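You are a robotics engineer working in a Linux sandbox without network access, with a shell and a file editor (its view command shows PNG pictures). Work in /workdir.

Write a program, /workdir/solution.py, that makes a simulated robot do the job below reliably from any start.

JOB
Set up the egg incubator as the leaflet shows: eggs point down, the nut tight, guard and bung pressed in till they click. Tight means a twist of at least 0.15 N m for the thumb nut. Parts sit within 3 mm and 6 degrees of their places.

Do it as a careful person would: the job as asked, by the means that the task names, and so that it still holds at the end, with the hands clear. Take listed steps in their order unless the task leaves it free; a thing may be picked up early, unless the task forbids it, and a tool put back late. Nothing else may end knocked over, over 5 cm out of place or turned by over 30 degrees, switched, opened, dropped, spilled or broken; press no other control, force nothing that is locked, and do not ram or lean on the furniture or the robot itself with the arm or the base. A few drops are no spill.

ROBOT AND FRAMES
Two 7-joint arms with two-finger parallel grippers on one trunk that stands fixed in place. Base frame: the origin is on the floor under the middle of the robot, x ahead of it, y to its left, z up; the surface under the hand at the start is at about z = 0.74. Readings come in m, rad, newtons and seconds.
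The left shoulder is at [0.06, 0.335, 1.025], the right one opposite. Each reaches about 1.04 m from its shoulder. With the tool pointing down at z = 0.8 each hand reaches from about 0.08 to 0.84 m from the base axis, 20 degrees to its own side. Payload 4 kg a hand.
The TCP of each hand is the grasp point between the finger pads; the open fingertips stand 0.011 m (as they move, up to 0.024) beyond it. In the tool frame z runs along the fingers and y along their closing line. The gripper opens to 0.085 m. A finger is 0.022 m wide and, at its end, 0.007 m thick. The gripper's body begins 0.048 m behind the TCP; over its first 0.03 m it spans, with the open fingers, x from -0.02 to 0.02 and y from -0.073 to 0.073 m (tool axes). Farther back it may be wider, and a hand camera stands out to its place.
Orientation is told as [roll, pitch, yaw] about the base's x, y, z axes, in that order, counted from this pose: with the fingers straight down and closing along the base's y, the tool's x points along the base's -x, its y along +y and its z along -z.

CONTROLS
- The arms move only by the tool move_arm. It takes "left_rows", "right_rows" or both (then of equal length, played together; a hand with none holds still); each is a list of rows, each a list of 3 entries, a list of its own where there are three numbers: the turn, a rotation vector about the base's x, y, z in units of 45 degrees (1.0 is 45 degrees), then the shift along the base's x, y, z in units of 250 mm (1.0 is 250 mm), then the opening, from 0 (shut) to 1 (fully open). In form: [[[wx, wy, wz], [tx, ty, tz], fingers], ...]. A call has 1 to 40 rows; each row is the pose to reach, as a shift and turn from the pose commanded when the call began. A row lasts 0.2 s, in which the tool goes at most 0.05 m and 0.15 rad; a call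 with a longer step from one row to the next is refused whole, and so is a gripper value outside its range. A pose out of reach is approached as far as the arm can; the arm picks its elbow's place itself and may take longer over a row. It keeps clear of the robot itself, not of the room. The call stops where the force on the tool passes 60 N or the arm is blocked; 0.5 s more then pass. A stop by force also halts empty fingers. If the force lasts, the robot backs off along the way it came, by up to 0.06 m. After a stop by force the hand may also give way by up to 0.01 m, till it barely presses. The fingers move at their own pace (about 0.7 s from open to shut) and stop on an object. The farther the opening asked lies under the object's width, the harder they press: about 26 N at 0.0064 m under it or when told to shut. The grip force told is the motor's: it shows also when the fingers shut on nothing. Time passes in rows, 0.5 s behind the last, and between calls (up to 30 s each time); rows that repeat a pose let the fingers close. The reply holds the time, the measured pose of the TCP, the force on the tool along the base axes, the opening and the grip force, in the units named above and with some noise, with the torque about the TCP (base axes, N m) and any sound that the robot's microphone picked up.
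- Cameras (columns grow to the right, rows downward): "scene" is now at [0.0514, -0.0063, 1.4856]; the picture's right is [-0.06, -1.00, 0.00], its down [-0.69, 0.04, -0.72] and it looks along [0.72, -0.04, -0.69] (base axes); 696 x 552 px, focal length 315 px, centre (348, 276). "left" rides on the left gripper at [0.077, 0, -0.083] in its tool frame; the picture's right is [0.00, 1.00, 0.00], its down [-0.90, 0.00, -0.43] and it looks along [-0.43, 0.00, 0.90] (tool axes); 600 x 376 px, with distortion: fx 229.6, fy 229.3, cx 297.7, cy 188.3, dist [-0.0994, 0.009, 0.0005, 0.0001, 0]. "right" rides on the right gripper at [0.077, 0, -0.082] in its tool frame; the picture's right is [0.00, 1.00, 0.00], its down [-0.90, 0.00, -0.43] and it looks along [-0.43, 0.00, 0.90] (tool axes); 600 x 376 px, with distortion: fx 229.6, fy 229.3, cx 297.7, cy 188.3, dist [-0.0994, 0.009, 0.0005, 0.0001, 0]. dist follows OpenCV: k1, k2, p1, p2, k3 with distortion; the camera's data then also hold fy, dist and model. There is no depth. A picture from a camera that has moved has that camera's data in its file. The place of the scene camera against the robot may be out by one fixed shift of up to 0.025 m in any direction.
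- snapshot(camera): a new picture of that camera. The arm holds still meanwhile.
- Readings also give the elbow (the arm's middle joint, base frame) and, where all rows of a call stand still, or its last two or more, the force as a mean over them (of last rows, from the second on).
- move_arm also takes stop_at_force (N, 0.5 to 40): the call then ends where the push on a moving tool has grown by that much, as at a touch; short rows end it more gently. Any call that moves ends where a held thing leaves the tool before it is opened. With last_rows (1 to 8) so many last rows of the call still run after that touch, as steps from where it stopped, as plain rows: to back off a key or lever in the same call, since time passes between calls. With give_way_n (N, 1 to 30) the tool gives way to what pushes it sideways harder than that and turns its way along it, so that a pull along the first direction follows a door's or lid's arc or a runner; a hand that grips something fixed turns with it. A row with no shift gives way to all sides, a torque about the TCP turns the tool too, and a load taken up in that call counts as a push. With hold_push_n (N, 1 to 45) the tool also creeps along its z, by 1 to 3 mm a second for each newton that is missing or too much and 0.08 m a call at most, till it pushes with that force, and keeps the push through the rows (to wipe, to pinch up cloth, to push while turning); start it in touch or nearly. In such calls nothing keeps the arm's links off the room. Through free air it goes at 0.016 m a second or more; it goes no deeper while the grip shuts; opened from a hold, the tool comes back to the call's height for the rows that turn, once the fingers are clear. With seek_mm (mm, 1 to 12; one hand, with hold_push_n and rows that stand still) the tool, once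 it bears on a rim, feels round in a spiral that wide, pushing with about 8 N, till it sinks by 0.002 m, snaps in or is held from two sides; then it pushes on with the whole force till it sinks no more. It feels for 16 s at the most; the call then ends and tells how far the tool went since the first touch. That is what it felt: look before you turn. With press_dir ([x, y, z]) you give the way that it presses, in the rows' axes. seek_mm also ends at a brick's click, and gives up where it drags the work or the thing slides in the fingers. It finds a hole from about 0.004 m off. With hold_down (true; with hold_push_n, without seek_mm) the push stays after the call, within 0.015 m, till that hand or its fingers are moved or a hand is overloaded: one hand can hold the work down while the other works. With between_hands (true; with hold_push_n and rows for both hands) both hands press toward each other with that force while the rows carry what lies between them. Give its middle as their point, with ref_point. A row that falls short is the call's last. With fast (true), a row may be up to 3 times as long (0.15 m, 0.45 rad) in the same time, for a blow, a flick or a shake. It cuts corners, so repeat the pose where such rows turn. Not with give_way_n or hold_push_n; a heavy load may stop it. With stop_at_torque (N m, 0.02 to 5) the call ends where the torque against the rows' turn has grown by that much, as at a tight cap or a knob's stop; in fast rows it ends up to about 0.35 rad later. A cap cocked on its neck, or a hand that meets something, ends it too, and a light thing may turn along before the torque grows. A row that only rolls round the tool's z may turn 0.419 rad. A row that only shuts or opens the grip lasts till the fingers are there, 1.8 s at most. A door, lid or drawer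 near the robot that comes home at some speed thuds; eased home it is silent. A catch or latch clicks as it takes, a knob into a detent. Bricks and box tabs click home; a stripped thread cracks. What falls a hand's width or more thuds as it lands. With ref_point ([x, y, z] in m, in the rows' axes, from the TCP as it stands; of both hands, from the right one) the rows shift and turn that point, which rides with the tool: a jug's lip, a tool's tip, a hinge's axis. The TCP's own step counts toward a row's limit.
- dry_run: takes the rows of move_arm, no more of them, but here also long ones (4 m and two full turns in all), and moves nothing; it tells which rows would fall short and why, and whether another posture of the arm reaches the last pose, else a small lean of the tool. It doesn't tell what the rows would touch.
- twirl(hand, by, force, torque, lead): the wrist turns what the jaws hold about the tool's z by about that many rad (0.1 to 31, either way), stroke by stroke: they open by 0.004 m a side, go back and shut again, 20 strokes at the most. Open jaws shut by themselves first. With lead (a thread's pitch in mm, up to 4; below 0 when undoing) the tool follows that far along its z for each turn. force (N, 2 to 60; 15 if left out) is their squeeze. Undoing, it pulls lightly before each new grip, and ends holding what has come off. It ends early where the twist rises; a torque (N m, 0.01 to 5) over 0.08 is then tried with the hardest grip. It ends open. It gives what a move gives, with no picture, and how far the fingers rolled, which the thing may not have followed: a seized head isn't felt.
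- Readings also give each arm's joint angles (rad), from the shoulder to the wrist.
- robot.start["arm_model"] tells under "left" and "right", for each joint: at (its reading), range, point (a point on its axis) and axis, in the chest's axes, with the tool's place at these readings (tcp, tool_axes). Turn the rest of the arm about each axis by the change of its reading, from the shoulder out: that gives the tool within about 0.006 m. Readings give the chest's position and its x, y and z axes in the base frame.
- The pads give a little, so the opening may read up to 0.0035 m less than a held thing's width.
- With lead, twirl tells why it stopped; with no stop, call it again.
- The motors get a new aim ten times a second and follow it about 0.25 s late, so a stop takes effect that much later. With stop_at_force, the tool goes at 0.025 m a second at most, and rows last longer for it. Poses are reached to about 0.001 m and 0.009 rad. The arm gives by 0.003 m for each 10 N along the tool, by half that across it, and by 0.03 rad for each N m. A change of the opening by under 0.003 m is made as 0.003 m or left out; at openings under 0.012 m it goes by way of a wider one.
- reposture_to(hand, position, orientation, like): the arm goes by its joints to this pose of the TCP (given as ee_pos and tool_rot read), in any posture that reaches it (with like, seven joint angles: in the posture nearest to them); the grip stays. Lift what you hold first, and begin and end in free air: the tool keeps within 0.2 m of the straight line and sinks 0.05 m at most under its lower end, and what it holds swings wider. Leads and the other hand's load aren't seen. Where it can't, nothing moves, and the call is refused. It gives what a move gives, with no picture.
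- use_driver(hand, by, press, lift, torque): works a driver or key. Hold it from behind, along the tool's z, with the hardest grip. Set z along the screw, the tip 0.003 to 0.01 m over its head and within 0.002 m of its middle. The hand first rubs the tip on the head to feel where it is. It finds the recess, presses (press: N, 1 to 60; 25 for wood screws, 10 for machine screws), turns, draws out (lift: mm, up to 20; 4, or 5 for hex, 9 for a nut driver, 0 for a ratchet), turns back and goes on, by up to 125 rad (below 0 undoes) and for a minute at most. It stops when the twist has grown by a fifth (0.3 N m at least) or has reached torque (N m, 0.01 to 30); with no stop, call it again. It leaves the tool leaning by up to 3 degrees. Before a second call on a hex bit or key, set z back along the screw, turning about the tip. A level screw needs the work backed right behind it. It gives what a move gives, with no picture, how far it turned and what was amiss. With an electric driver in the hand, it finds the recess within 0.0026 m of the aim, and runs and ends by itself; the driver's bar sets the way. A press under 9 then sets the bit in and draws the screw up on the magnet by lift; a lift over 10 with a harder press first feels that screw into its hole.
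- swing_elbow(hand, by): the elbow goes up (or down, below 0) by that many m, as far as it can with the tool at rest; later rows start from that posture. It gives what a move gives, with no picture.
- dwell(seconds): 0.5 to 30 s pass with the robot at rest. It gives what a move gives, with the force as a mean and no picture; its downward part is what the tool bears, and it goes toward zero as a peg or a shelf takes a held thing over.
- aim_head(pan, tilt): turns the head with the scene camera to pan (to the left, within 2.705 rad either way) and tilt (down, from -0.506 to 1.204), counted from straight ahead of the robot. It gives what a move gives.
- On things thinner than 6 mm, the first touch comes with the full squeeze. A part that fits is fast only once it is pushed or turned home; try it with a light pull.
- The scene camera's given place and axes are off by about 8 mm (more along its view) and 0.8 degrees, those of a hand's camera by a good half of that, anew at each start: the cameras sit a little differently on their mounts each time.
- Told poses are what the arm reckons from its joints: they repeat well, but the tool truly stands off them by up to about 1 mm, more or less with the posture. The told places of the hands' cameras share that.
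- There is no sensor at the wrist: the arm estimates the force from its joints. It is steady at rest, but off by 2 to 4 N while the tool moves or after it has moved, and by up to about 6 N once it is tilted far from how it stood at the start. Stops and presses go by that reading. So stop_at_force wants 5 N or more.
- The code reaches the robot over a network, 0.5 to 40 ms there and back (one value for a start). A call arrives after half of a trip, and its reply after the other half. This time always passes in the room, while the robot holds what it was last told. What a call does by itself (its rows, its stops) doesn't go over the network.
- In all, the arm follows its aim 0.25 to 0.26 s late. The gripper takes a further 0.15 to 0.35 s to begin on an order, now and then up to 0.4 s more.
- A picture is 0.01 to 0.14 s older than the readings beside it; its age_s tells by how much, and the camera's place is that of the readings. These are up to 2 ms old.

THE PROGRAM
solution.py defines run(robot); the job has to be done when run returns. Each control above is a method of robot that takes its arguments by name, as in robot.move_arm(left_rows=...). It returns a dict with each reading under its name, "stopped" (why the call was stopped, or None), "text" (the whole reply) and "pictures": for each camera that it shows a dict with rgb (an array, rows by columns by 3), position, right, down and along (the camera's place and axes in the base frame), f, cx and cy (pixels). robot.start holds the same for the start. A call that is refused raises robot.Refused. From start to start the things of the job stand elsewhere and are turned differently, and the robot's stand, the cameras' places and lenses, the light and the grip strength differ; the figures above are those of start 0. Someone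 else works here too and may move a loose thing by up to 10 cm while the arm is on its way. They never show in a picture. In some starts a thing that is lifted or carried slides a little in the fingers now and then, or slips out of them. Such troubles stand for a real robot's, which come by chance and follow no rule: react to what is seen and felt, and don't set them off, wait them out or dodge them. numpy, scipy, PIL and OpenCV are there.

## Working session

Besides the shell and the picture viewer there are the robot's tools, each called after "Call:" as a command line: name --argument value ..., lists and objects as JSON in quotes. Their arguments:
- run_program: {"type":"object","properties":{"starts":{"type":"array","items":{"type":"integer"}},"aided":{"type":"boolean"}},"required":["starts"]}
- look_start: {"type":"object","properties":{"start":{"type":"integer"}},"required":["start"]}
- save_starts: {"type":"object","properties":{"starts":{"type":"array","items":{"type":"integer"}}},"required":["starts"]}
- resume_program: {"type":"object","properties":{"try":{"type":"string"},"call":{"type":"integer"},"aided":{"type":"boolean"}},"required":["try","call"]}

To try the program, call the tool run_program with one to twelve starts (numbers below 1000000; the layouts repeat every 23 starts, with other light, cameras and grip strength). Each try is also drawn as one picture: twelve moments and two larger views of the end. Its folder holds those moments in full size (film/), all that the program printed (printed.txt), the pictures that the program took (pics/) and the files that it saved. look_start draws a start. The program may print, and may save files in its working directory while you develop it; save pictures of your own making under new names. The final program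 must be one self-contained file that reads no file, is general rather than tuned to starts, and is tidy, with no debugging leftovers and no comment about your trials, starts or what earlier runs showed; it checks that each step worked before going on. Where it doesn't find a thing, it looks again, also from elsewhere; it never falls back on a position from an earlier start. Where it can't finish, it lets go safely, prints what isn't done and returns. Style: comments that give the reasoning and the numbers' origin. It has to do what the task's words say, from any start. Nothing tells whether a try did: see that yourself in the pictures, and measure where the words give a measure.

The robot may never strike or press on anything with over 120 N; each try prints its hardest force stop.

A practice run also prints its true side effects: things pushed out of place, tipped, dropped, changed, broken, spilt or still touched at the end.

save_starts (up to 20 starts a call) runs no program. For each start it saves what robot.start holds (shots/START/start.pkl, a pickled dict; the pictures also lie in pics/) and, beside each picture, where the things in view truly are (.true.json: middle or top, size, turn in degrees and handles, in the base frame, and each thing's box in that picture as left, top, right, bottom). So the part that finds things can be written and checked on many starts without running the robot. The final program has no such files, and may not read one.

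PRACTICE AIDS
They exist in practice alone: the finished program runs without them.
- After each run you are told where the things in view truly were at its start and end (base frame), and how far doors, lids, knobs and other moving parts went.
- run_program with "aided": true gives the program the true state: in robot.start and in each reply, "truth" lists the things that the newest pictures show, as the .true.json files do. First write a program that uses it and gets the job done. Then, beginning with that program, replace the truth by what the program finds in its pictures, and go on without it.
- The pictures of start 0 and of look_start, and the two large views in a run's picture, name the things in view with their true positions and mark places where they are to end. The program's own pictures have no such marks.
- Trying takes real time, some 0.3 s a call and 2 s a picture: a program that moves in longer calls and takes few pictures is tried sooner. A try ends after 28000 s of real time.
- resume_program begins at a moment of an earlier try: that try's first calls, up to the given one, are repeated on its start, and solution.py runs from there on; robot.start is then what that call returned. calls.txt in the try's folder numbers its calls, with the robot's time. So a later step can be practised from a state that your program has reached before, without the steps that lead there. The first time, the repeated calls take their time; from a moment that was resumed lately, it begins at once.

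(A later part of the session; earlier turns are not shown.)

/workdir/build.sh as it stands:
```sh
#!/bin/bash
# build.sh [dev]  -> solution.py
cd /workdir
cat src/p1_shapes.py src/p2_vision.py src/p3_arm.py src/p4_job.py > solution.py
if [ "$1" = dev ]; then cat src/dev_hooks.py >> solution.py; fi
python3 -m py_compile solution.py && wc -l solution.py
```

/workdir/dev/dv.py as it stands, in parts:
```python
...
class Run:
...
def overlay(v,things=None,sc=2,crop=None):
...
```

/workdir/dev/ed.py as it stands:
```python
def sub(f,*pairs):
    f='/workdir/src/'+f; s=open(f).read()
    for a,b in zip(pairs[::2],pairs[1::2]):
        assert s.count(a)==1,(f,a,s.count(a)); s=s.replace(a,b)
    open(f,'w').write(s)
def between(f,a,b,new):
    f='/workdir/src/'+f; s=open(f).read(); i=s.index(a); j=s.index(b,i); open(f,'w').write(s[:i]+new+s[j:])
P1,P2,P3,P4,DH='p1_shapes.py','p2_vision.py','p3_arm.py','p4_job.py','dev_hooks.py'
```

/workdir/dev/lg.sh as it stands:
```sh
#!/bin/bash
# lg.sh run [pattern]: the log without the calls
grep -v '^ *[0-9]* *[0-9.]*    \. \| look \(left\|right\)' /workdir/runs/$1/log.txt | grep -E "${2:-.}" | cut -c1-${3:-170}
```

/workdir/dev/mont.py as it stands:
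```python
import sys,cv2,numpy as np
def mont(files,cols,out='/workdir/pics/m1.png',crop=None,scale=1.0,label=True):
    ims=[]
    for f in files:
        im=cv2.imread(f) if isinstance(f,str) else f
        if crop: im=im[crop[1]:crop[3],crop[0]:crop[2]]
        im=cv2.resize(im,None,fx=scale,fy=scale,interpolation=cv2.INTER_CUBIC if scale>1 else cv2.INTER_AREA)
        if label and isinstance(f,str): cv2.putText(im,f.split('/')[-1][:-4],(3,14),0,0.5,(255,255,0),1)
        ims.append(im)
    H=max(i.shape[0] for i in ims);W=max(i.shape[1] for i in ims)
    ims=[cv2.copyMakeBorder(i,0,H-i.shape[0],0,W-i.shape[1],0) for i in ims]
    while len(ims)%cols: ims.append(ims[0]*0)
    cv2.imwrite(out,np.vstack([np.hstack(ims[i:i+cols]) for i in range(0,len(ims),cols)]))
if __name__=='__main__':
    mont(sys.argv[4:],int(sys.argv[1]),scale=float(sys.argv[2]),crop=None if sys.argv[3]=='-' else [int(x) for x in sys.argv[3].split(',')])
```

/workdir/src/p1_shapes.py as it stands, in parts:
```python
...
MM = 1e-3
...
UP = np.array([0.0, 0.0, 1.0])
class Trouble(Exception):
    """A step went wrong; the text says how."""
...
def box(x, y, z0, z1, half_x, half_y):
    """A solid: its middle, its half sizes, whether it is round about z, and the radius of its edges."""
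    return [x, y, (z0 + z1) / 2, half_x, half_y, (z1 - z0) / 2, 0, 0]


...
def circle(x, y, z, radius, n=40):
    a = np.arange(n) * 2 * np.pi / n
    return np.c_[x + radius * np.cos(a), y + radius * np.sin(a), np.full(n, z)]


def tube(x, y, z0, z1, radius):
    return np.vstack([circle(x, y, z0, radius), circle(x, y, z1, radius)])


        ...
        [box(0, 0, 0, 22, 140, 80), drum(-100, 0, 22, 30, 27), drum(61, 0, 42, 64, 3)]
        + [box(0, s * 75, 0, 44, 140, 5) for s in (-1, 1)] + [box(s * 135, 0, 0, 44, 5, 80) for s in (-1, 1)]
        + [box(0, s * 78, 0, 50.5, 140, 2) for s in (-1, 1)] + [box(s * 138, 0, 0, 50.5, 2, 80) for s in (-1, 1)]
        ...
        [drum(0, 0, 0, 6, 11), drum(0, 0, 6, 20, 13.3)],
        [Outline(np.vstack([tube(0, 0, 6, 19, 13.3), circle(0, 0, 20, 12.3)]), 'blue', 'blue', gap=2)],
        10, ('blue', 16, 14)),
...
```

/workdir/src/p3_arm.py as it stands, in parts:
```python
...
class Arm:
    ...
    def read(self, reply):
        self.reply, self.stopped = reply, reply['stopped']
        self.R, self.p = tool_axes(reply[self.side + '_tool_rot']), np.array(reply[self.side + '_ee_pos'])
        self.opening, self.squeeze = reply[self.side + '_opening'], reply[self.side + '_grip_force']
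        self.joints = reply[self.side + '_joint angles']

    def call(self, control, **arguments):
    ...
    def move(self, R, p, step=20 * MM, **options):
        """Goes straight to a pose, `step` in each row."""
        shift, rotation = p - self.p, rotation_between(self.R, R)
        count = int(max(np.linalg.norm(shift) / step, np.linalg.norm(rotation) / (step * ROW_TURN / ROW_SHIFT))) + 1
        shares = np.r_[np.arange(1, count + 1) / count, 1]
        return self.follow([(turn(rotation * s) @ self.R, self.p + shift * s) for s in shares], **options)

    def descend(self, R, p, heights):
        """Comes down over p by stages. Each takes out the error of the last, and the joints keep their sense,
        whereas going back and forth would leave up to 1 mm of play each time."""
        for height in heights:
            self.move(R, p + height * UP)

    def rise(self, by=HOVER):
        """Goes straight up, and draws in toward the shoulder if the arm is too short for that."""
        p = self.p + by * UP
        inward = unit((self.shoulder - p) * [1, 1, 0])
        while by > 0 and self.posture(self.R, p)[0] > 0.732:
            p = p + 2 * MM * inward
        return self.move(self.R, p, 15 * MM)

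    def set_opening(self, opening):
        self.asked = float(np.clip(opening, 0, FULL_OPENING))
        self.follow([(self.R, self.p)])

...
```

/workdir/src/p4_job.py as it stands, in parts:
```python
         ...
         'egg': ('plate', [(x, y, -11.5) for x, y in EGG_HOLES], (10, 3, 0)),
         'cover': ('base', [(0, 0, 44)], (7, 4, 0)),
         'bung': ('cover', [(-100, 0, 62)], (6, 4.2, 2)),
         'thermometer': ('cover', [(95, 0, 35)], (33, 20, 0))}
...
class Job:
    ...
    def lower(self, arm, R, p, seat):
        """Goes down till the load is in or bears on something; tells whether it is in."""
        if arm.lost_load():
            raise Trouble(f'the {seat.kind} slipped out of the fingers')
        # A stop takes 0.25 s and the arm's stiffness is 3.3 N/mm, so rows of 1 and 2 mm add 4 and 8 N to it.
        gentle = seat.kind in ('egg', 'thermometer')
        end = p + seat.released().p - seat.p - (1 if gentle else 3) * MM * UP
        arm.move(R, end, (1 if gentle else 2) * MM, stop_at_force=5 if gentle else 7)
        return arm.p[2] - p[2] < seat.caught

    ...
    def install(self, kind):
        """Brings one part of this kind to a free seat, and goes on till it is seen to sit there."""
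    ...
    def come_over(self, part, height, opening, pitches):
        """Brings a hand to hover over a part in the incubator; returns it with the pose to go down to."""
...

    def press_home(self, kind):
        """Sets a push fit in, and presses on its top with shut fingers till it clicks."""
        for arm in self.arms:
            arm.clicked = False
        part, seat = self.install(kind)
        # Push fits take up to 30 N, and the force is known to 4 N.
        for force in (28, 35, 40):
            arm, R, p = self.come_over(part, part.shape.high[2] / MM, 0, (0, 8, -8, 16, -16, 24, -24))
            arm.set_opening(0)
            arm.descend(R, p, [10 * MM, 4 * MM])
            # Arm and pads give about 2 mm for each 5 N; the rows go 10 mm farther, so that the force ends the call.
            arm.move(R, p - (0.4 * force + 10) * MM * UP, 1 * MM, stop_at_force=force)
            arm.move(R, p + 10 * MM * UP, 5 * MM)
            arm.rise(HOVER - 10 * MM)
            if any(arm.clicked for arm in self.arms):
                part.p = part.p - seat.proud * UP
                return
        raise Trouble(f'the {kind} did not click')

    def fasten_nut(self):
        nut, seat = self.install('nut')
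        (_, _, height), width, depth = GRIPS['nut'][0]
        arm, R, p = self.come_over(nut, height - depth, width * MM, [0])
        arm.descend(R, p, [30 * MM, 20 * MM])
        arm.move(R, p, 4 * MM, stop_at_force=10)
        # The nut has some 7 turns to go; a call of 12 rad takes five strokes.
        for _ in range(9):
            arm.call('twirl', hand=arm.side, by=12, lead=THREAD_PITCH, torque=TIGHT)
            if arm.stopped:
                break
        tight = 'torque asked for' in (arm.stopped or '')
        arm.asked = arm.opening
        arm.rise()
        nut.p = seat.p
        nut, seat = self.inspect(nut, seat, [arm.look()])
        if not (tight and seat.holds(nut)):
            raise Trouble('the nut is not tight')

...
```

View /workdir/pics/m1.png

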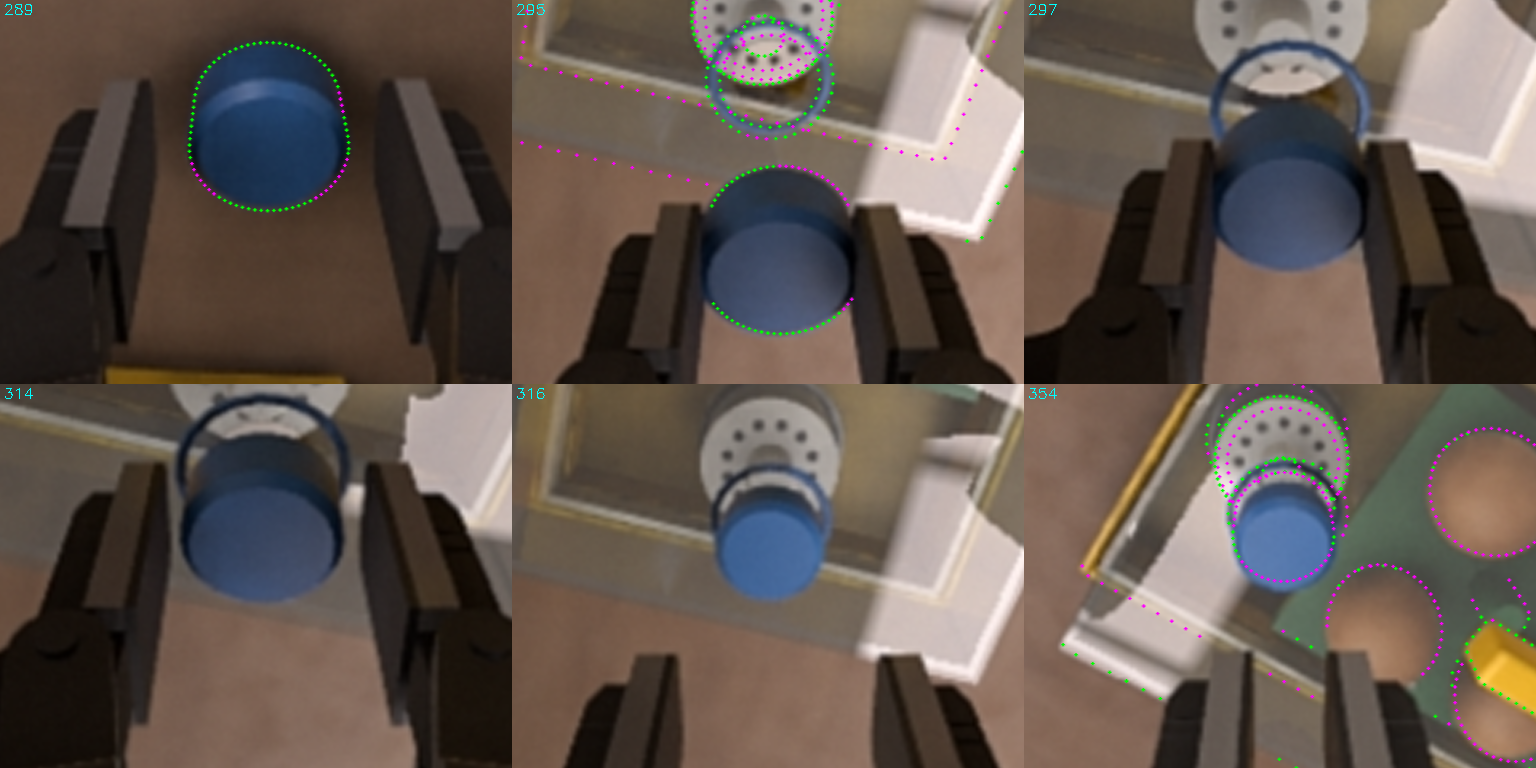

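```bash
cd /workdir && cat > /tmp/e3.py <<'E'
exec(open('/workdir/dev/ed.py').read())
sub(P1,"[box(0, s * 75, 0, 44, 140, 5) for s in (-1, 1)] + [box(s * 135, 0, 0, 44, 5, 80)","[box(0, s * 75, 0, 42, 140, 5) for s in (-1, 1)] + [box(s * 135, 0, 0, 42, 5, 80)",
"circle(0, 0, 20, 12.3)]), 'blue'","circle(0, 0, 20, 12.2)]), 'blue'","tube(0, 0, 6, 19, 13.3)","tube(0, 0, 6.2, 19, 13.2)")
sub(P4,"[(0, 0, 44)], (7, 4, 0)","[(0, 0, 42)], (9, 5, 0)","[(-100, 0, 62)], (6, 4.2, 2)","[(-100, 0, 62)], (9, 11, 7)",
"""        # A stop takes 0.25 s and the arm's stiffness is 3.3 N/mm, so rows of 1 and 2 mm add 4 and 8 N to it.
""","""        # A stop takes 0.25 s and the arm's stiffness is 3.3 N/mm at most, so rows of 1 and 2 mm add 4 and 8 N to it.
""")
between(P4,"    def press_home","    def fasten_nut",'''    def press(self, part, travel, force):
        """Presses on a part's top with shut fingers."""
        arm, R, p = self.come_over(part, part.shape.high[2] / MM, 0, (0, 8, -8, 16, -16, 24, -24))
        arm.set_opening(0)
        arm.descend(R, p, [10 * MM, 4 * MM])
        # Arm and pads give 0.6 mm for each newton; the rows go a little farther, so that the force ends the call.
        arm.move(R, p - (travel + (0.6 * force + 4) * MM) * UP, 1.2 * MM, stop_at_force=force)
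        arm.rise()

    def press_home(self, kind):
        """Sets a push fit in and presses it till it clicks; if it won't, it is set in afresh."""
        for arm in self.arms:
            arm.clicked = False
        for _ in range(3):
            part, seat = self.install(kind)
            for force in (28, 40):      # push fits take up to 30 N, and the force is known to 4 N
                self.press(part, seat.proud, force)
                if any(arm.clicked for arm in self.arms):
                    part.p = part.p - seat.proud * UP
                    return
            self.built.remove(part)
        raise Trouble(f'the {kind} did not click')

''')
E
python3 /tmp/e3.py; ./build.sh dev; (python3 dev/tp.py 0 $(seq 0 11) > /tmp/a.txt &  python3 dev/tp.py 0 $(seq 12 22) > /tmp/b.txt; wait); cat /tmp/a.txt /tmp/b.txt | sed 's/egg//g'
```

```text
1755 solution.py
0: potL1 guaL1[0] plaR0 nutR1/7[r] R2 R3 R5/7 R6/15 R6/15 R10/7 covL0 bunL1[0] theR11/82>t90 theL7/-45 17s
1: potL2/-7 guaL1[0] plaR1/-15 nutL0[l] R2 L3 R5/7 R5 R6/7 L8/15 covL0 bunL2/-15[0] theR12/-90>t90 theR7/-38 17s
2: potR1 guaR1/7[0] plaR0 nutR1/-7[r] R2 R3 R5/7 R5 R6/7 R8/-15 covL2/15 bunL2/15[0] theR14/90>t90 theL7/-38 14s
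3: potL2 guaR1[0] plaR0 nutR0[r] R2 R3/7 R6/7 R6/15 R7/15 R9/15 covL1 bunL1/7[0] theR11/90>t90 theL7/-52 12s
4: potL1 guaR1[0] plaR0 nutR1[r] R2 R2 R5 R5/7 R6/15 R8/15 covL0 bunL2/7[0] theR11/82>t90 theL6/-38 16s
5: potL1/-7 guaL1[0] plaR0/-7 nutL1[r] R2 R3 R5/7 R5 R6/7 R8/7 covL0 bunL1/7[0] theR14/90>t90 theL7/-45 24s
6: potL1/-7 guaL1[0] plaR0/-7 nutL0[r] R2 R2 R5/7 R5/7 R6/15 L7/15 covL0 bunL1[0] theR11/-90>t90 theR7/-38 13s
7: potL1 guaL1[0] plaR0/-7 nutR1[r] R2 R2 R5/7 R5/7 R6/15 R8/15 covL0/7 bunR3[0] theR12/-90>t90 theR8/-45 15s
8: potR1/7 guaL2/15[0] plaR0/-7 nutR0[r] R7/-45 R12/-52 R4 R5 R5 R8/-22 covL1 bunR1/7[0] theR12/98>t90 theR8/-45 18s
9: potR2/15 guaR2/15[16] plaR0/-7 nutR0[r] R15/90>t79 R7/30 R2 R5/7 R6/15 R6/15 R9/7 covL3/22 bunR2/15[24] theR7/-38 14s
10: potR1 guaR1[0] plaR0 nutL1/7[r] R2 R2 R4 R5 R6/7 R7/7 covL0 bunL2/15[0] theR7/-45 4s
11: potL2/7 guaL1[0] plaR0/-7 nutL0[r] R2 R3/7 R5 R6 R7/15 R8/15 covL0/-7 bunL2/15[0] theR13/90>t90 theR8/-52 9s
12: potR1 guaR1/7[0] plaR0/-7 nutR1/7[r] R2 R3 R5/7 R6/15 R7/15 R9/22 covL2/-7 bunL1[0] theR11/90>t90 theR7/-38 14s
13: potR1 guaR3/15[0] plaR0 nutR1[r] R2 R2 R4 R5/7 R7/15 R8/15 covL1/-7 bunR1[0] theL7/-38 13s
14: potL1 guaL1[0] plaR0 nutR2/7[r] R2 R3 R5/7 R5 R6/15 L8/22 covL0 bunL1/-7[0] theR13/90>t90 theL7/-45 20s
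15: potR3/15 guaR1[0] plaR0/-7 nutL1/7[r] R3/7 R2 R5 R5/7 R6/7 R8/15 covL1/22 bunR1/7[8] theR15/120>t90 theR7/-45 10s
16: potR2/-7 guaL2/7[0] plaR0/-7 nutL1[r] R2 R2 R5 R6/7 R6/-7 R7/15 covL1 bunR4[0] theR11/75>t90 theL7/-38 12s
17: potL2/15 guaR2/-7[8] plaR0/-7 nutL0[l] L3 R2 R4 R5 R6/7 R8/15 covL1/-7 bunL2/15[8] theR2/7 9s
18: potR2/-7 guaR1/7[0] plaR0 nutR1/15[r] R2 R2 R5/7 R5/7 R6/-7 R8/15 covL1/7 bunL2/7[0] theR18/-135>t90 theL9/-45 18s
19: potL2/-7 guaL2/-7[8] plaR0/-7 nutR0[r] R2 R2 R5/7 R5/-7 L6/15 R9/15 covL1/-7 bunL1/7[8] theR12/82>t90 theL6/-45 18s
20: potL1/7 guaR1/-7[0] plaR0 nutL1/15[r] R2 R2 R4 R5/7 R6 R8/15 covL0/7 bunL1/-7[0] theR8/-52 16s
21: potR1 guaL1[0] plaR0/-7 nutL1/7[r] R2 R2 R5/7 R6/15 R6 R8/15 covL0 bunL3/15[0] theR7/-52 19s
22: potL1 guaL1[0] plaR0 nutR1/-7[r] R3 R3/7 R5/7 R5/7 R6/15 R8/15 covL1/7 bunR3/7[0] theR8/-52 11s
```

Call:
run_program --starts '[1,2,8,9,15,17,18]' --aided true

```text
start 1: the program ran to its end; ended at 930 s after 443 calls; force stops 0; side effects: none; picture: runs/013_start1/film.png
truly, at the start (base frame, m): incubator base middle [0.512, 0.098, 0.772], turned -3.0 degrees; water pot middle [0.339, 0.226, 0.758], turned -90.0 degrees; egg plate middle [0.392, -0.298, 0.757], turned -21.0 degrees; hatching egg middle [0.771, 0.066, 0.768], turned -138.0 degrees; hatching egg middle [0.709, -0.365, 0.768], turned 75.0 degrees; hatching egg middle [0.71, -0.082, 0.768], turned 156.0 degrees; hatching egg middle [0.792, -0.353, 0.768], turned 29.0 degrees; hatching egg middle [0.53, -0.036, 0.768], turned 109.0 degrees; hatching egg middle [0.479, -0.111, 0.768], turned 14.0 degrees; incubator cover middle [0.626, 0.46, 0.784], turned -34.0 degrees; thermometer middle [0.6, -0.056, 0.755],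 turned 127.0 degrees; pot guard middle [0.63, 0.251, 0.752], turned 136.0 degrees; thumb nut middle [0.7, 0.172, 0.751], turned -146.0 degrees; filler bung middle [0.47, 0.226, 0.75], turned 153.0 degrees; egg stand middle [0.71, -0.225, 0.755], turned -90.0 degrees; thermometer block middle [0.64, -0.375, 0.755], turned -90.0 degrees
truly, at the end (base frame, m): incubator base middle [0.512, 0.098, 0.772], turned -3.0 degrees; water pot middle [0.413, 0.102, 0.78], turned -47.0 degrees; egg plate middle [0.542, 0.096, 0.799], turned -3.0 degrees; hatching egg middle [0.481, 0.131, 0.798], turned -155.0 degrees; hatching egg middle [0.478, 0.067, 0.798], turned 27.0 degrees; hatching egg middle [0.602, 0.062, 0.798], turned 68.0 degrees; hatching egg middle [0.605, 0.125, 0.798], turned 87.0 degrees; hatching egg middle [0.54, 0.064, 0.798], turned -74.0 degrees; hatching egg middle [0.543, 0.128, 0.798], turned 87.0 degrees; incubator cover middle [0.513, 0.098, 0.826], turned -2.0 degrees; thermometer middle [0.6, -0.056, 0.755], turned 127.0 degrees; pot guard middle [0.413, 0.102, 0.804], turned 150.0 degrees; thumb nut middle [0.573, 0.095, 0.799], turned 152.0 degrees; filler bung middle [0.413, 0.102, 0.854], turned 75.0 degrees
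Setback: the base is not where it was.
Setback: the base is not where it was.
Setback: the thermometer is not where it was.
Setback: the thermometer is not where it was.
Setback: the thermometer is not where it was.
Setback: the thermometer is not where it was.
Setback: the thermometer is not where it was.
Setback: the thermometer is not where it was.
Setback: the thermometer is not where it was.
Setback: the thermometer is not where it was.
Setback: the thermometer is not where it was.
Setback: the thermometer is not where it was.
Stopped: the thermometer is not where it was at the thermometer

start 2: the program ran to its end; ended at 707 s after 342 calls; force stops 0; side effects: none; picture: runs/013_start2/film.png
truly, at the start (base frame, m): incubator base middle [0.499, -0.158, 0.772], turned -171.0 degrees; water pot middle [0.509, 0.068, 0.758], turned -112.0 degrees; egg plate middle [0.523, -0.35, 0.757], turned 177.0 degrees; hatching egg middle [0.72, -0.26, 0.768], turned -16.0 degrees; hatching egg middle [0.729, -0.575, 0.768], turned -152.0 degrees; hatching egg middle [0.747, -0.496, 0.768], turned -148.0 degrees; hatching egg middle [0.761, -0.149, 0.768], turned -37.0 degrees; hatching egg middle [0.681, -0.378, 0.78], turned -90.0 degrees; hatching egg middle [0.563, -0.538, 0.768], turned 126.0 degrees; incubator cover middle [0.787, 0.241, 0.784], turned -173.0 degrees; thermometer middle [0.844, -0.388, 0.755], turned 95.0 degrees; pot guard middle [0.693, 0.0, 0.752], turned -1.0 degrees; thumb nut middle [0.549, 0.138, 0.751], turned 21.0 degrees; filler bung middle [0.728, 0.062, 0.75], turned 171.0 degrees; egg stand middle [0.713, -0.378, 0.755], turned -90.0 degrees; thermometer block middle [0.64, -0.525, 0.755], turned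 -90.0 degrees
truly, at the end (base frame, m): incubator base middle [0.499, -0.158, 0.772], turned -171.0 degrees; water pot middle [0.598, -0.142, 0.78], turned -58.0 degrees; egg plate middle [0.469, -0.162, 0.799], turned -171.0 degrees; hatching egg middle [0.474, -0.194, 0.798], turned 9.0 degrees; hatching egg middle [0.525, -0.121, 0.798], turned -142.0 degrees; hatching egg middle [0.535, -0.184, 0.798], turned 103.0 degrees; hatching egg middle [0.403, -0.141, 0.798], turned -84.0 degrees; hatching egg middle [0.413, -0.204, 0.798], turned 54.0 degrees; hatching egg middle [0.464, -0.131, 0.798], turned -121.0 degrees; incubator cover middle [0.498, -0.157, 0.826], turned -171.0 degrees; thermometer middle [0.405, -0.173, 0.839], turned -141.0 degrees; pot guard middle [0.598, -0.142, 0.804], turned -98.0 degrees; thumb nut middle [0.439, -0.168, 0.799], turned 119.0 degrees; filler bung middle [0.597, -0.141, 0.854], turned 135.0 degrees; thermometer block middle [0.64, -0.525, 0.755], turned -90.0 degrees
done sim 699 cpu 34 real 699

start 8: the program ran to its end; ended at 744 s after 358 calls; force stops 0; side effects: none; picture: runs/013_start8/film.png
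truly, at the start (base frame, m): incubator base middle [0.478, -0.119, 0.772], turned -178.0 degrees; water pot middle [0.705, -0.029, 0.758], turned 35.0 degrees; egg plate middle [0.397, -0.396, 0.757], turned 132.0 degrees; hatching egg middle [0.711, -0.638, 0.76], turned 152.0 degrees; hatching egg middle [0.718, -0.133, 0.768], turned -50.0 degrees; hatching egg middle [0.645, -0.645, 0.768], turned 152.0 degrees; hatching egg middle [0.765, -0.568, 0.759], turned -147.0 degrees; hatching egg middle [0.676, -0.261, 0.768], turned 64.0 degrees; hatching egg middle [0.826, -0.48, 0.768], turned -70.0 degrees; incubator cover middle [0.655, 0.259, 0.784], turned -35.0 degrees; thermometer middle [0.601, -0.283, 0.755], turned 35.0 degrees; pot guard middle [0.742, 0.043, 0.752], turned 90.0 degrees; thumb nut middle [0.575, 0.029, 0.751], turned -116.0 degrees; filler bung middle [0.783, -0.267, 0.75], turned 39.0 degrees; egg stand middle [0.71, -0.425, 0.755], turned -90.0 degrees; thermometer block middle [0.64, -0.575, 0.755], turned -90.0 degrees
truly, at the end (base frame, m): incubator base middle [0.478, -0.119, 0.772], turned -178.0 degrees; water pot middle [0.578, -0.115, 0.78], turned -22.0 degrees; egg plate middle [0.447, -0.12, 0.799], turned -178.0 degrees; hatching egg middle [0.446, -0.089, 0.798], turned 167.0 degrees; hatching egg middle [0.386, -0.155, 0.798], turned -62.0 degrees; hatching egg middle [0.508, -0.086, 0.798], turned -103.0 degrees; hatching egg middle [0.448, -0.152, 0.798], turned 92.0 degrees; hatching egg middle [0.384, -0.091, 0.798], turned 126.0 degrees; hatching egg middle [0.51, -0.15, 0.798], turned 52.0 degrees; incubator cover middle [0.478, -0.119, 0.826], turned -178.0 degrees; thermometer middle [0.383, -0.122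, 0.839], turned -148.0 degrees; pot guard middle [0.578, -0.115, 0.804], turned 48.0 degrees; thumb nut middle [0.417, -0.122, 0.799], turned -72.0 degrees; filler bung middle [0.578, -0.115, 0.854], turned 148.0 degrees; thermometer block middle [0.64, -0.575, 0.755], turned -90.0 degrees
done sim 736 cpu 42 real 760

start 9: the program ran to its end; ended at 876 s after 425 calls; force stops 0; side effects: none; picture: runs/013_start9/film.png
truly, at the start (base frame, m): incubator base middle [0.675, -0.109, 0.772], turned -169.0 degrees; water pot middle [0.456, 0.01, 0.758], turned 73.0 degrees; egg plate middle [0.508, -0.365, 0.757], turned 14.0 degrees; hatching egg middle [0.668, -0.309, 0.768], turned -168.0 degrees; hatching egg middle [0.792, -0.375, 0.78], turned -90.0 degrees; hatching egg middle [0.767, -0.509, 0.768], turned 100.0 degrees; hatching egg middle [0.81, -0.228, 0.759], turned 3.0 degrees; hatching egg middle [0.665, -0.593, 0.768], turned -74.0 degrees; hatching egg middle [0.761, -0.587, 0.768], turned 109.0 degrees; incubator cover middle [0.705, 0.257, 0.784], turned 173.0 degrees; thermometer middle [0.609, -0.519, 0.755], turned -117.0 degrees; pot guard middle [0.377, -0.02, 0.752], turned 112.0 degrees; thumb nut middle [0.593, 0.031, 0.751], turned -131.0 degrees; filler bung middle [0.533, 0.086, 0.75], turned 93.0 degrees; egg stand middle [0.76, -0.375, 0.755], turned -90.0 degrees
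truly, at the end (base frame, m): incubator base middle [0.675, -0.109, 0.772], turned -169.0 degrees; water pot middle [0.774, -0.091, 0.78], turned -21.0 degrees; egg plate middle [0.646, -0.115, 0.799], turned -169.0 degrees; hatching egg middle [0.701, -0.071, 0.798], turned -157.0 degrees; hatching egg middle [0.713, -0.134, 0.798], turned -109.0 degrees; hatching egg middle [0.592, -0.159, 0.798], turned -140.0 degrees; hatching egg middle [0.653, -0.146, 0.798], turned 11.0 degrees; hatching egg middle [0.64, -0.084, 0.798], turned -48.0 degrees; hatching egg middle [0.579, -0.096, 0.798], turned 136.0 degrees; incubator cover middle [0.675, -0.108, 0.826], turned -169.0 degrees; thermometer middle [0.609, -0.519, 0.755], turned -117.0 degrees; pot guard middle [0.774, -0.091, 0.804], turned 3.0 degrees; thumb nut middle [0.615, -0.121, 0.799], turned -2.0 degrees; filler bung middle [0.535, -0.038, 0.753], turned 85.0 degrees
Setback: the cover slipped out of the fingers.
Setback: the bung is not between the fingers.
Setback: the bung is not between the fingers.
Setback: the bung is not between the fingers.
Setback: the bung is not between the fingers.
Setback: the bung is not between the fingers.
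Setback: the bung is not between the fingers.
Setback: the bung is not between the fingers.
Setback: the bung is not between the fingers.
Setback: the bung is not between the fingers.
Setback: the bung is not between the fingers.
Stopped: the bung is not between the fingers at the bung

start 15: the program ran to its end; ended at 882 s after 457 calls; force stops 0; side effects: none; picture: runs/013_start15/film.png
truly, at the start (base frame, m): incubator base middle [0.673, -0.061, 0.772], turned 99.0 degrees; water pot middle [0.662, 0.139, 0.758], turned 165.0 degrees; egg plate middle [0.417, -0.339, 0.757], turned 173.0 degrees; hatching egg middle [0.507, -0.134, 0.768], turned 164.0 degrees; hatching egg middle [0.832, -0.32, 0.768], turned 65.0 degrees; hatching egg middle [0.748, -0.394, 0.78], turned -86.0 degrees; hatching egg middle [0.428, -0.166, 0.768], turned 12.0 degrees; hatching egg middle [0.536, -0.464, 0.768], turned -169.0 degrees; hatching egg middle [0.734, -0.498, 0.768], turned -151.0 degrees; incubator cover middle [0.673, 0.366, 0.784], turned -132.0 degrees; thermometer middle [0.925, -0.371, 0.755], turned 34.0 degrees; pot guard middle [0.509, -0.021, 0.752], turned -36.0 degrees; thumb nut middle [0.422, 0.157, 0.751], turned -56.0 degrees; filler bung middle [0.504, 0.133, 0.75], turned 12.0 degrees
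truly, at the end (base frame, m): incubator base middle [0.673, -0.061, 0.772], turned 99.0 degrees; water pot middle [0.689, -0.159, 0.78], turned -156.0 degrees; egg plate middle [0.668, -0.031, 0.799], turned 99.0 degrees; hatching egg middle [0.646, -0.097, 0.798], turned 144.0 degrees; hatching egg middle [0.69, 0.036, 0.798], turned 103.0 degrees; hatching egg middle [0.71, -0.087, 0.798], turned 27.0 degrees; hatching egg middle [0.627, 0.025, 0.798], turned -54.0 degrees; hatching egg middle [0.637, -0.036, 0.798], turned -23.0 degrees; hatching egg middle [0.7, -0.026, 0.798], turned 174.0 degrees; incubator cover middle [0.674, -0.062, 0.826], turned 99.0 degrees; thermometer middle [0.659, 0.032, 0.839], turned 178.0 degrees; pot guard middle [0.689, -0.159, 0.804], turned 64.0 degrees; thumb nut middle [0.664, 0.0, 0.799], turned -7.0 degrees; filler bung middle [0.689, -0.161, 0.854], turned -175.0 degrees; thermometer block middle [0.64, -0.475, 0.755], turned -90.0 degrees
Setback: the cover is not where it was.
Setback: the cover is not where it was.
done sim 874 cpu 43 real 876

start 17: the program ran to its end; ended at 1291 s after 715 calls; force stops 0; side effects: none; picture: runs/013_start17/film.png
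truly, at the start (base frame, m): incubator base middle [0.639, 0.009, 0.772], turned 113.0 degrees; water pot middle [0.507, 0.26, 0.758], turned -18.0 degrees; egg plate middle [0.447, -0.276, 0.757], turned -71.0 degrees; hatching egg middle [0.742, -0.398, 0.768], turned -14.0 degrees; hatching egg middle [0.799, -0.314, 0.768], turned -78.0 degrees; hatching egg middle [0.628, -0.507, 0.768], turned -119.0 degrees; hatching egg middle [0.441, -0.061, 0.768], turned 148.0 degrees; hatching egg middle [0.543, -0.441, 0.768], turned -30.0 degrees; hatching egg middle [0.735, -0.465, 0.768], turned 86.0 degrees; incubator cover middle [0.57, 0.443, 0.784], turned -21.0 degrees; thermometer middle [0.6, -0.364, 0.769], turned -98.0 degrees; pot guard middle [0.336, 0.02, 0.752], turned -148.0 degrees; thumb nut middle [0.637, 0.209, 0.751], turned 68.0 degrees; filler bung middle [0.807, 0.236, 0.75], turned 98.0 degrees; thermometer block middle [0.599, -0.365, 0.755], turned -98.0 degrees; egg stand middle [0.71, -0.275, 0.755], turned -90.0 degrees
truly, at the end (base frame, m): incubator base middle [0.639, 0.01, 0.772], turned 113.0 degrees; water pot middle [0.679, -0.082, 0.78], turned -145.0 degrees; egg plate middle [0.628, 0.037, 0.799], turned 113.0 degrees; hatching egg middle [0.633, 0.107, 0.798], turned 143.0 degrees; hatching egg middle [0.682, -0.007, 0.798], turned -112.0 degrees; hatching egg middle [0.593, 0.027, 0.802], turned 57.0 degrees; hatching egg middle [0.655, 0.052, 0.8], turned -61.0 degrees; hatching egg middle [0.623, -0.032, 0.798], turned 23.0 degrees; hatching egg middle [0.574, 0.082, 0.798], turned 157.0 degrees; incubator cover middle [0.574, 0.442, 0.784], turned -21.0 degrees; thermometer middle [0.6, -0.364, 0.769], turned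 -98.0 degrees; pot guard middle [0.679, -0.082, 0.804], turned 19.0 degrees; thumb nut middle [0.615, 0.066, 0.799], turned 1.0 degrees; filler bung middle [0.807, 0.236, 0.75], turned 98.0 degrees; thermometer block middle [0.599, -0.365, 0.755], turned -98.0 degrees
Setback: the guard is not between the fingers.
Setback: the cover does not go in.
Setback: the base is not where it was.
Setback: the base is not where it was.
Setback: the cover does not go in.
Setback: the base is not where it was.
Setback: the base is not where it was.
Setback: the base is not where it was.
Setback: the base is not where it was.
Setback: the base is not where it was.
Setback: the base is not where it was.
Stopped: the base is not where it was at the cover

start 18: the program ran to its end; ended at 738 s after 377 calls; force stops 0; side effects: none; picture: runs/013_start18/film.png
truly, at the start (base frame, m): incubator base middle [0.405, -0.075, 0.772], turned 108.0 degrees; water pot middle [0.388, 0.135, 0.758], turned 94.0 degrees; egg plate middle [0.469, -0.407, 0.757], turned -106.0 degrees; hatching egg middle [0.734, -0.186, 0.768], turned 112.0 degrees; hatching egg middle [0.823, -0.367, 0.768], turned -23.0 degrees; hatching egg middle [0.737, -0.45, 0.768], turned -115.0 degrees; hatching egg middle [0.605, -0.208, 0.768], turned 99.0 degrees; hatching egg middle [0.718, -0.083, 0.768], turned 137.0 degrees; hatching egg middle [0.582, -0.098, 0.768], turned -152.0 degrees; incubator cover middle [0.683, 0.3, 0.784], turned 163.0 degrees; thermometer middle [0.543, -0.523, 0.763], turned -172.0 degrees; pot guard middle [0.652, 0.028, 0.752], turned 176.0 degrees; thumb nut middle [0.795, -0.164, 0.751], turned 120.0 degrees; filler bung middle [0.681,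 0.087, 0.75], turned -3.0 degrees; thermometer block middle [0.627, -0.463, 0.755], turned -91.0 degrees; egg stand middle [0.71, -0.325, 0.755], turned -90.0 degrees
truly, at the end (base frame, m): incubator base middle [0.405, -0.075, 0.772], turned 108.0 degrees; water pot middle [0.437, -0.169, 0.78], turned -113.0 degrees; egg plate middle [0.396, -0.047, 0.799], turned 109.0 degrees; hatching egg middle [0.346, 0.002, 0.798], turned 176.0 degrees; hatching egg middle [0.385, -0.116, 0.798], turned 86.0 degrees; hatching egg middle [0.406, 0.022, 0.798], turned 39.0 degrees; hatching egg middle [0.365, -0.057, 0.798], turned -166.0 degrees; hatching egg middle [0.446, -0.095, 0.798], turned -130.0 degrees; hatching egg middle [0.426, -0.037, 0.798], turned -117.0 degrees; incubator cover middle [0.405, -0.075, 0.826], turned 108.0 degrees; thermometer middle [0.376, 0.015, 0.839], turned -11.0 degrees; pot guard middle [0.437, -0.169, 0.804], turned 74.0 degrees; thumb nut middle [0.385, -0.017, 0.799], turned -164.0 degrees; filler bung middle [0.437, -0.17, 0.854], turned 165.0 degrees; thermometer block middle [0.627, -0.463, 0.755], turned -91.0 degrees
Setback: the pot is not where it was.
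done sim 731 cpu 39 real 725
```

```bash
cd /workdir; for s in 1 15 18; do echo == $s; dev/lg.sh 013_start$s 'LOST|APPLIED|thing therm|PLAN therm' 150 | head -7; done; echo == 9; dev/lg.sh 013_start9 . 140 | grep -v "thing \(egg\|pot\|guard\|plate\|nut\|stand\|leaf\|block\|base\|therm\)" | sed -n '/STEP 11/,$p' | head -24
```

```text
== 1
  32   48.0    thing thermometer:0.64(582.5,-69.2,755.0) t90.0 err(1.2,0.9,0.0) T90
  90  144.9 refit [90] LOST base:0.69(512.5,98.2,740.0) t0.0 err(0.5,0.2,0.0) T0 dy0.4 rate 0.00 moved 
  96  157.1 refit [94] LOST nut:0.16(699.2,172.7,740.0) t0.0 err(-0.8,0.7,0.0) T0 rate 0.16 moved 
  96  157.1 refit [94, 96] LOST bung:0.01(470.2,226.5,740.0) t0.0 err(0.2,0.5,0.0) T0 rate 0.01 moved 
  96  157.1 refit [94, 96] LOST egg:0.38(529.8,-35.1,740.0) t0.0 err(-0.2,0.9,-0.3) T0 rate 0.38 moved 
  96  157.1 refit [96, 94] LOST thermometer:0.33(582.5,-69.2,755.0) t90.0 err(1.2,0.9,0.0) T90 rate 0.33 moved 
  96  157.1 refit [94, 96] LOST base:0.27(512.5,98.2,740.0) t0.0 err(0.5,0.2,0.0) T0 dy0.4 rate 0.27 moved 
== 15
  32   45.5    thing thermometer:0.73(914.6,-351.7,755.0) t90.0 err(2.0,-0.6,0.0) T90
 348  692.9 PLAN thermometer (914.6,-351.7,755.0) right cost 17.5 pitch 98 w 3 room 12 Thing (520.0,-339.7,755.0) t90 1.1s
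 363  722.5 PLAN thermometer (520.0,-339.7,755.0) right cost 7.5 pitch -45 w 30 room 12 Seat (658.2,33.3,816.5) t0 0.2s
 376  746.8 refit [374, 376] LOST cover:0.55(672.4,-62.2,782.3) t0.0 err(-0.6,-1.2,0.3) T0 dy-0.2 rate 0.54 moved 
 386  771.6 refit [384, 386] LOST cover:0.61(671.9,-62.8,782.7) t0.0 err(-1.1,-1.8,0.7) T0 dy-0.4 rate 0.56 moved 
== 18
  51   80.1    thing thermometer:0.74(542.3,-522.1,786.7) t180.0 err(-0.7,0.9,0.2) T180
  85  127.7 refit [83, 85] LOST pot:0.71(436.2,-168.9,762.4) t0.0 err(0.2,0.1,0.4) T0 rate 0.49 moved 
  91  140.5    thing thermometer:0.76(542.3,-522.1,786.7) t180.0 err(-0.7,0.9,0.2) T180
 121  187.7 load plate:0.00(394.2,-46.2,852.4) t0.1 err(-0.8,-0.2,0.4) T0 dy0.6 px 0.80 slip (0.3,0.0,-0.6) (-0.2,-0.2,0.4) illus (0.0,-0.0,0.0) (-0.5
 340  669.4 PLAN thermometer (542.3,-522.1,786.7) right cost 18.0 pitch -135 w 3 room 12 Thing (460.0,-460.3,755.0) t90 0.8s
 350  685.9 load thermometer:0.00(459.8,-459.8,824.5) t90.0 err(-0.2,-0.3,0.5) T90 px 0.95 slip (0.0,-0.7,0.2) (0.0,0.7,0.0) illus (0.4,-0.0,-0.6) (-0
 354  695.2 PLAN thermometer (460.0,-460.3,755.0) right cost 7.8 pitch -38 w 30 room 12 Seat (375.1,15.4,816.5) t0 0.3s
== 9
 272  575.8 STEP 11 the cover cpu 32 real 553
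 272  575.8 PLAN cover (704.6,257.8,740.0) left cost 2.9 pitch 22 w 12 room 12 Seat (675.5,-109.7,782.5) t0 0.0s
 275  585.6 refit [275] cover:0.73(704.8,258.0,740.0) t0.0 err(-0.2,1.0,0.0) T0 dy-0.0 moved (0.2,0.2,0.0)
 279  590.1 refit [279] cover:0.52(704.8,257.7,740.0) t0.0 err(-0.2,0.7,0.0) T0 dy-0.2 moved (-0.0,-0.3,0.0)
 279  590.1 refit [275, 279] cover:0.62(705.0,257.8,739.3) t0.0 err(0.0,0.8,-0.7) T0 dy-0.1 moved (0.2,-0.2,-0.7)
 282  595.4 PRINT Setback: the cover slipped out of the fingers.
 288  606.5 refit [286, 288] LOST bung:0.00(532.5,86.1,740.0) t0.0 err(-2.5,124.1,-3.0) T90 rate 0.00 moved 
 288  606.5 refit [286, 288] base:0.80(674.8,-108.0,740.5) t0.0 err(-0.2,1.0,0.5) T0 dy0.0 moved (-0.7,1.6,0.0)
 288  606.5    thing cover:0.72(661.0,108.0,740.0) t0.0 err(0.0,1.0,0.0) T0 dy-0.0
 288  606.5    thing bung:0.67(536.6,-37.8,740.0) t0.0 err(1.6,0.2,-3.0) T90
 288  606.5 PLAN cover (661.0,108.0,740.0) right cost 1.9 pitch 22 w 12 room 12 Seat (674.8,-108.0,782.5) t0 0.0s
 291  616.8 refit [291] cover:0.77(661.4,106.5,740.0) t0.0 err(0.4,-0.5,0.0) T0 dy-0.1 moved (0.3,-1.5,0.0)
 295  621.4 refit [295] cover:0.60(661.7,106.2,740.0) t0.0 err(0.7,-0.8,0.0) T0 dy-0.0 moved (0.3,-0.3,0.0)
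 295  621.4 refit [291, 295] cover:0.67(661.5,106.3,739.9) t0.0 err(0.5,-0.7,-0.1) T0 dy-0.1 moved (0.1,-0.2,-0.1)
 299  627.8 load cover:0.00(674.9,-107.9,853.4) t0.2 err(-0.2,-0.8,0.4) T0 dy0.1 px 0.29 slip (-0.1,-0.0,0.5) (-0.1,-0.4,0.0) illus (0.2,0.1
 299  627.8 refit [299] base:0.84(674.7,-109.8,740.9) t0.0 err(-0.3,-0.8,0.9) T0 dy0.0 moved (-0.0,-1.8,0.3)
 301  629.3 load cover:0.00(674.9,-110.9,805.2) t0.2 err(-0.2,-0.8,0.2) T0 dy0.1 px 0.15 slip (0.0,0.0,0.2) (-0.0,-0.2,0.1) illus (0.2,0.1,0
 301  629.3 refit [299, 301] base:0.57(674.1,-109.7,740.0) t0.0 err(-0.9,-0.7,-0.0) T0 dy0.0 moved (-0.7,0.2,-0.9)
 305  635.3 lower cover True before (-0.1,0.2,12.4) (0.4,0.0,0.1) after (0.5,0.5,-0.0) F (-1.6,0.9,-2.3) stop
 309  638.4 inspect cover:0.68(674.5,-109.6,782.1) t0.4 err(-0.3,-1.4,0.1) T0 dy-0.0 off seat (0.6,0.3,0.1) dyaw -0.1
 309  638.4 STEP 12 the bung cpu 36 real 604
 309  638.4 PLAN bung (536.6,-37.8,740.0) right cost 5.1 pitch 22 w 27 room 12 Seat (772.6,-90.5,844.1) t0 0.3s
 311  642.8 refit [311] bung:0.44(537.8,-39.5,740.0) t0.0 err(2.8,-1.5,-3.0) T90 moved (1.3,-1.7,0.0)
 315  647.3 refit [315] LOST bung:0.44(537.8,-39.5,740.0) t0.0 err(2.8,-1.5,-3.0) T90 rate 0.06 moved 
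```

```bash
cd /workdir && dev/lg.sh 013_start17 'LOST guard|inspect egg|APPLIED' 150 | head -9;  dev/lg.sh 013_start17 . 165 | sed -n '/STEP 11/,$p' | head -14
```

```text
  81  133.7 refit [81] LOST guard:0.88(335.5,19.7,740.0) t0.0 err(27.5,-46.3,0.5) T0 rate 0.03 moved 
  87  146.3 refit [87, 85] LOST guard:0.01(335.5,19.7,740.0) t0.0 err(27.5,-46.3,0.5) T0 rate 0.01 moved 
 188  476.1 inspect egg:0.92(657.7,49.0,770.6) t1.2 err(-0.6,-0.6,0.3) T0 off seat (-0.4,-0.5,-0.5) dyaw -0.0
 210  514.9 inspect egg:0.84(599.0,23.5,770.4) t2.1 err(-0.3,0.5,0.1) T1 off seat (0.3,-0.2,0.1) dyaw 0.0
 230  543.7 inspect egg:0.94(622.8,-32.5,770.2) t0.4 err(-0.0,0.6,-0.1) T0 off seat (-0.2,0.8,-0.7) dyaw -0.1
 256  586.8 inspect egg:0.78(574.1,81.4,770.7) t0.4 err(0.2,0.5,0.4) T0 off seat (0.3,-0.5,-0.2) dyaw 0.0
 276  616.4 inspect egg:0.91(633.0,105.9,771.4) t2.3 err(0.4,-0.0,1.1) T0 off seat (0.1,-0.8,0.2) dyaw 0.1
 296  642.4 inspect egg:0.86(682.3,-7.5,770.8) t0.8 err(-0.1,-0.3,0.5) T1 off seat (-0.3,0.4,0.3) dyaw 0.1
 315  674.2 load cover:0.00(639.3,7.7,803.8) t0.7 err(-0.3,0.3,-0.2) T1 dy0.2 px 1.22 slip (0.4,-0.7,0.1) (-0.1,-1.2,-0.1) illus (-0.2,-0.0,-0.0) (-0.
 296  642.4 STEP 11 the cover cpu 33 real 578
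 296  642.4 PLAN cover (569.4,443.2,740.0) left cost 1.2 pitch -7 w 12 room 12 Seat (639.5,9.3,782.4) t0 0.0s
 299  652.5 refit [299] cover:0.73(569.9,442.9,740.0) t0.0 err(-0.1,-0.1,0.0) T0 dy-0.2 moved (0.5,-0.4,0.0)
 303  657.2 refit [303] cover:0.54(569.7,443.2,740.0) t0.0 err(-0.3,0.2,0.0) T0 dy-0.2 moved (-0.2,0.3,0.0)
 303  657.2 refit [299, 303] cover:0.63(569.9,443.0,740.2) t0.0 err(-0.1,0.0,0.2) T0 dy-0.2 moved (0.0,0.1,0.2)
 307  666.6 load cover:0.00(639.1,9.3,851.8) t0.1 err(-0.8,-0.7,-0.2) T0 dy-0.4 px 0.14 slip (0.1,-0.0,0.0) (-0.0,0.0,-0.1) illus (-0.2,-0.0,-0.0) (-0.0,0.2,-0.0) 
 307  666.6 refit [307] base:0.80(639.2,7.8,740.8) t0.0 err(0.2,-1.2,0.8) T0 dy0.1 moved (-0.3,-1.5,0.4)
 309  668.2 load cover:0.00(639.9,7.4,806.4) t0.3 err(-0.3,-0.6,0.4) T0 dy-0.5 px 0.15 slip (0.1,-0.0,0.0) (-0.1,0.0,-0.1) illus (-0.2,-0.0,-0.0) (-0.0,0.2,-0.0) 
 309  668.2 refit [307, 309] base:0.54(640.2,6.5,739.0) t0.0 err(1.2,-2.5,-1.0) T0 dy0.1 moved (1.0,-1.3,-1.8)
 313  673.3 lower cover False before (-0.4,-0.5,11.0) (0.2,-0.1,0.0) after (0.4,-0.0,5.2) F (-0.1,-1.4,-0.7) stop
 315  674.2 load cover:0.00(639.3,7.7,803.8) t0.7 err(-0.3,0.3,-0.2) T1 dy0.2 px 1.22 slip (0.4,-0.7,0.1) (-0.1,-1.2,-0.1) illus (-0.2,-0.0,-0.0) (-0.0,0.2,-0.0) APP
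 315  674.2 refit [307, 309, 315] base:0.41(640.0,7.1,737.6) t0.0 err(1.0,-1.9,-2.4) T0 dy0.1 moved (-0.3,0.6,-1.4)
 319  679.1 lower cover False before (-0.0,0.5,12.1) (-0.1,-0.1,-0.2) after (0.1,0.9,8.2) F (-0.4,-0.4,-3.0) stop
 324  684.7 lower cover False before (-0.0,-0.2,12.2) (-0.3,-0.1,-0.1) after (-0.1,-0.0,6.8) F (0.0,1.0,-0.8) stop
```

```bash
cd /workdir && dev/lg.sh 013_start1 'calib|load plate|PLAN plate|PLAN therm|refit.*therm' 150 | head -12; cat > dev/v2.py <<'E'
exec(open('/workdir/dev/dv.py').read().split("if __name__")[0])
r=Run('013_start1'); ims=[overlay(r(90),None,1),overlay(r(96),None,1)]
n=[n for n in r.meta if n>r.states[13]['n']][0]; ims.append(overlay(r(n),None,3,(200,120,400,245)))
r=Run('013_start9'); ims.append(overlay(r(311),None,3,(200,120,400,245)))
mont(ims,2)
E
python3 dev/v2.py
```

```text
  17   24.5 calib right base:0.90(511.2,98.6,740.0) t0.0 err(-0.8,0.6,0.0) T0 dy0.5 (4.0,-4.0,3.3,1.3,-4.4,-1.8)
  32   48.0 calib left base:0.91(512.5,98.6,740.0) t0.0 err(0.5,0.6,0.0) T0 dy0.4 (-2.4,-0.8,3.4,0.4,-6.1,1.8)
  79  121.9 PLAN plate (391.5,-296.6,740.0) right cost 1.0 pitch -15 w 16 room 12 Seat (542.5,96.9,782.0) t0 0.3s
  90  144.9 load plate:0.00(542.1,97.0,851.8) t0.4 err(-0.7,1.0,0.8) T0 dy0.2 px 0.72 slip (0.2,-0.2,-0.0) (0.1,-0.2,0.1) illus (-0.0,0.1,0.0) (0.3,-0
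  96  157.1 refit [96, 94] LOST thermometer:0.33(582.5,-69.2,755.0) t90.0 err(1.2,0.9,0.0) T90 rate 0.33 moved 
 120  207.9 load plate:0.00(542.4,97.2,851.0) t0.3 err(-0.6,0.3,2.0) T3 dy-0.3 px 4.88 slip (-0.2,-0.1,-2.1) (0.1,-3.3,-0.0) illus (-0.0,0.1,0.0) (0.3
 156  279.1 load plate:0.00(540.8,97.5,851.5) t0.3 err(-0.2,0.4,5.5) T9 dy-0.3 px 10.21 slip (-1.1,0.4,-5.1) (-0.1,-8.5,-0.0) illus (-0.0,0.1,0.0) (0.
 158  280.9 load plate:0.00(541.2,96.3,818.5) t0.3 err(-0.8,0.3,-0.5) T0 dy0.5 px 0.12 slip (0.0,0.0,-0.1) (-0.0,-0.0,0.0) illus (-0.0,0.1,0.0) (0.3,-
 377  775.8 PLAN thermometer (964.8,689.7,755.0) left cost 7.7 pitch -45 w 30 room 12 Seat (608.5,93.9,817.4) t0 0.3s
 379  781.2 refit [379] LOST thermometer:0.46(964.8,689.7,755.0) t90.0 err(345.1,732.8,0.0) T90 rate 0.17 moved 
 384  793.6 PLAN thermometer (964.8,689.7,755.0) left cost 7.7 pitch -45 w 30 room 12 Seat (608.3,93.8,817.4) t0 0.2s
 386  796.8 refit [386] LOST thermometer:0.15(964.8,689.7,755.0) t90.0 err(345.1,732.8,0.0) T90 rate 0.13 moved 
```

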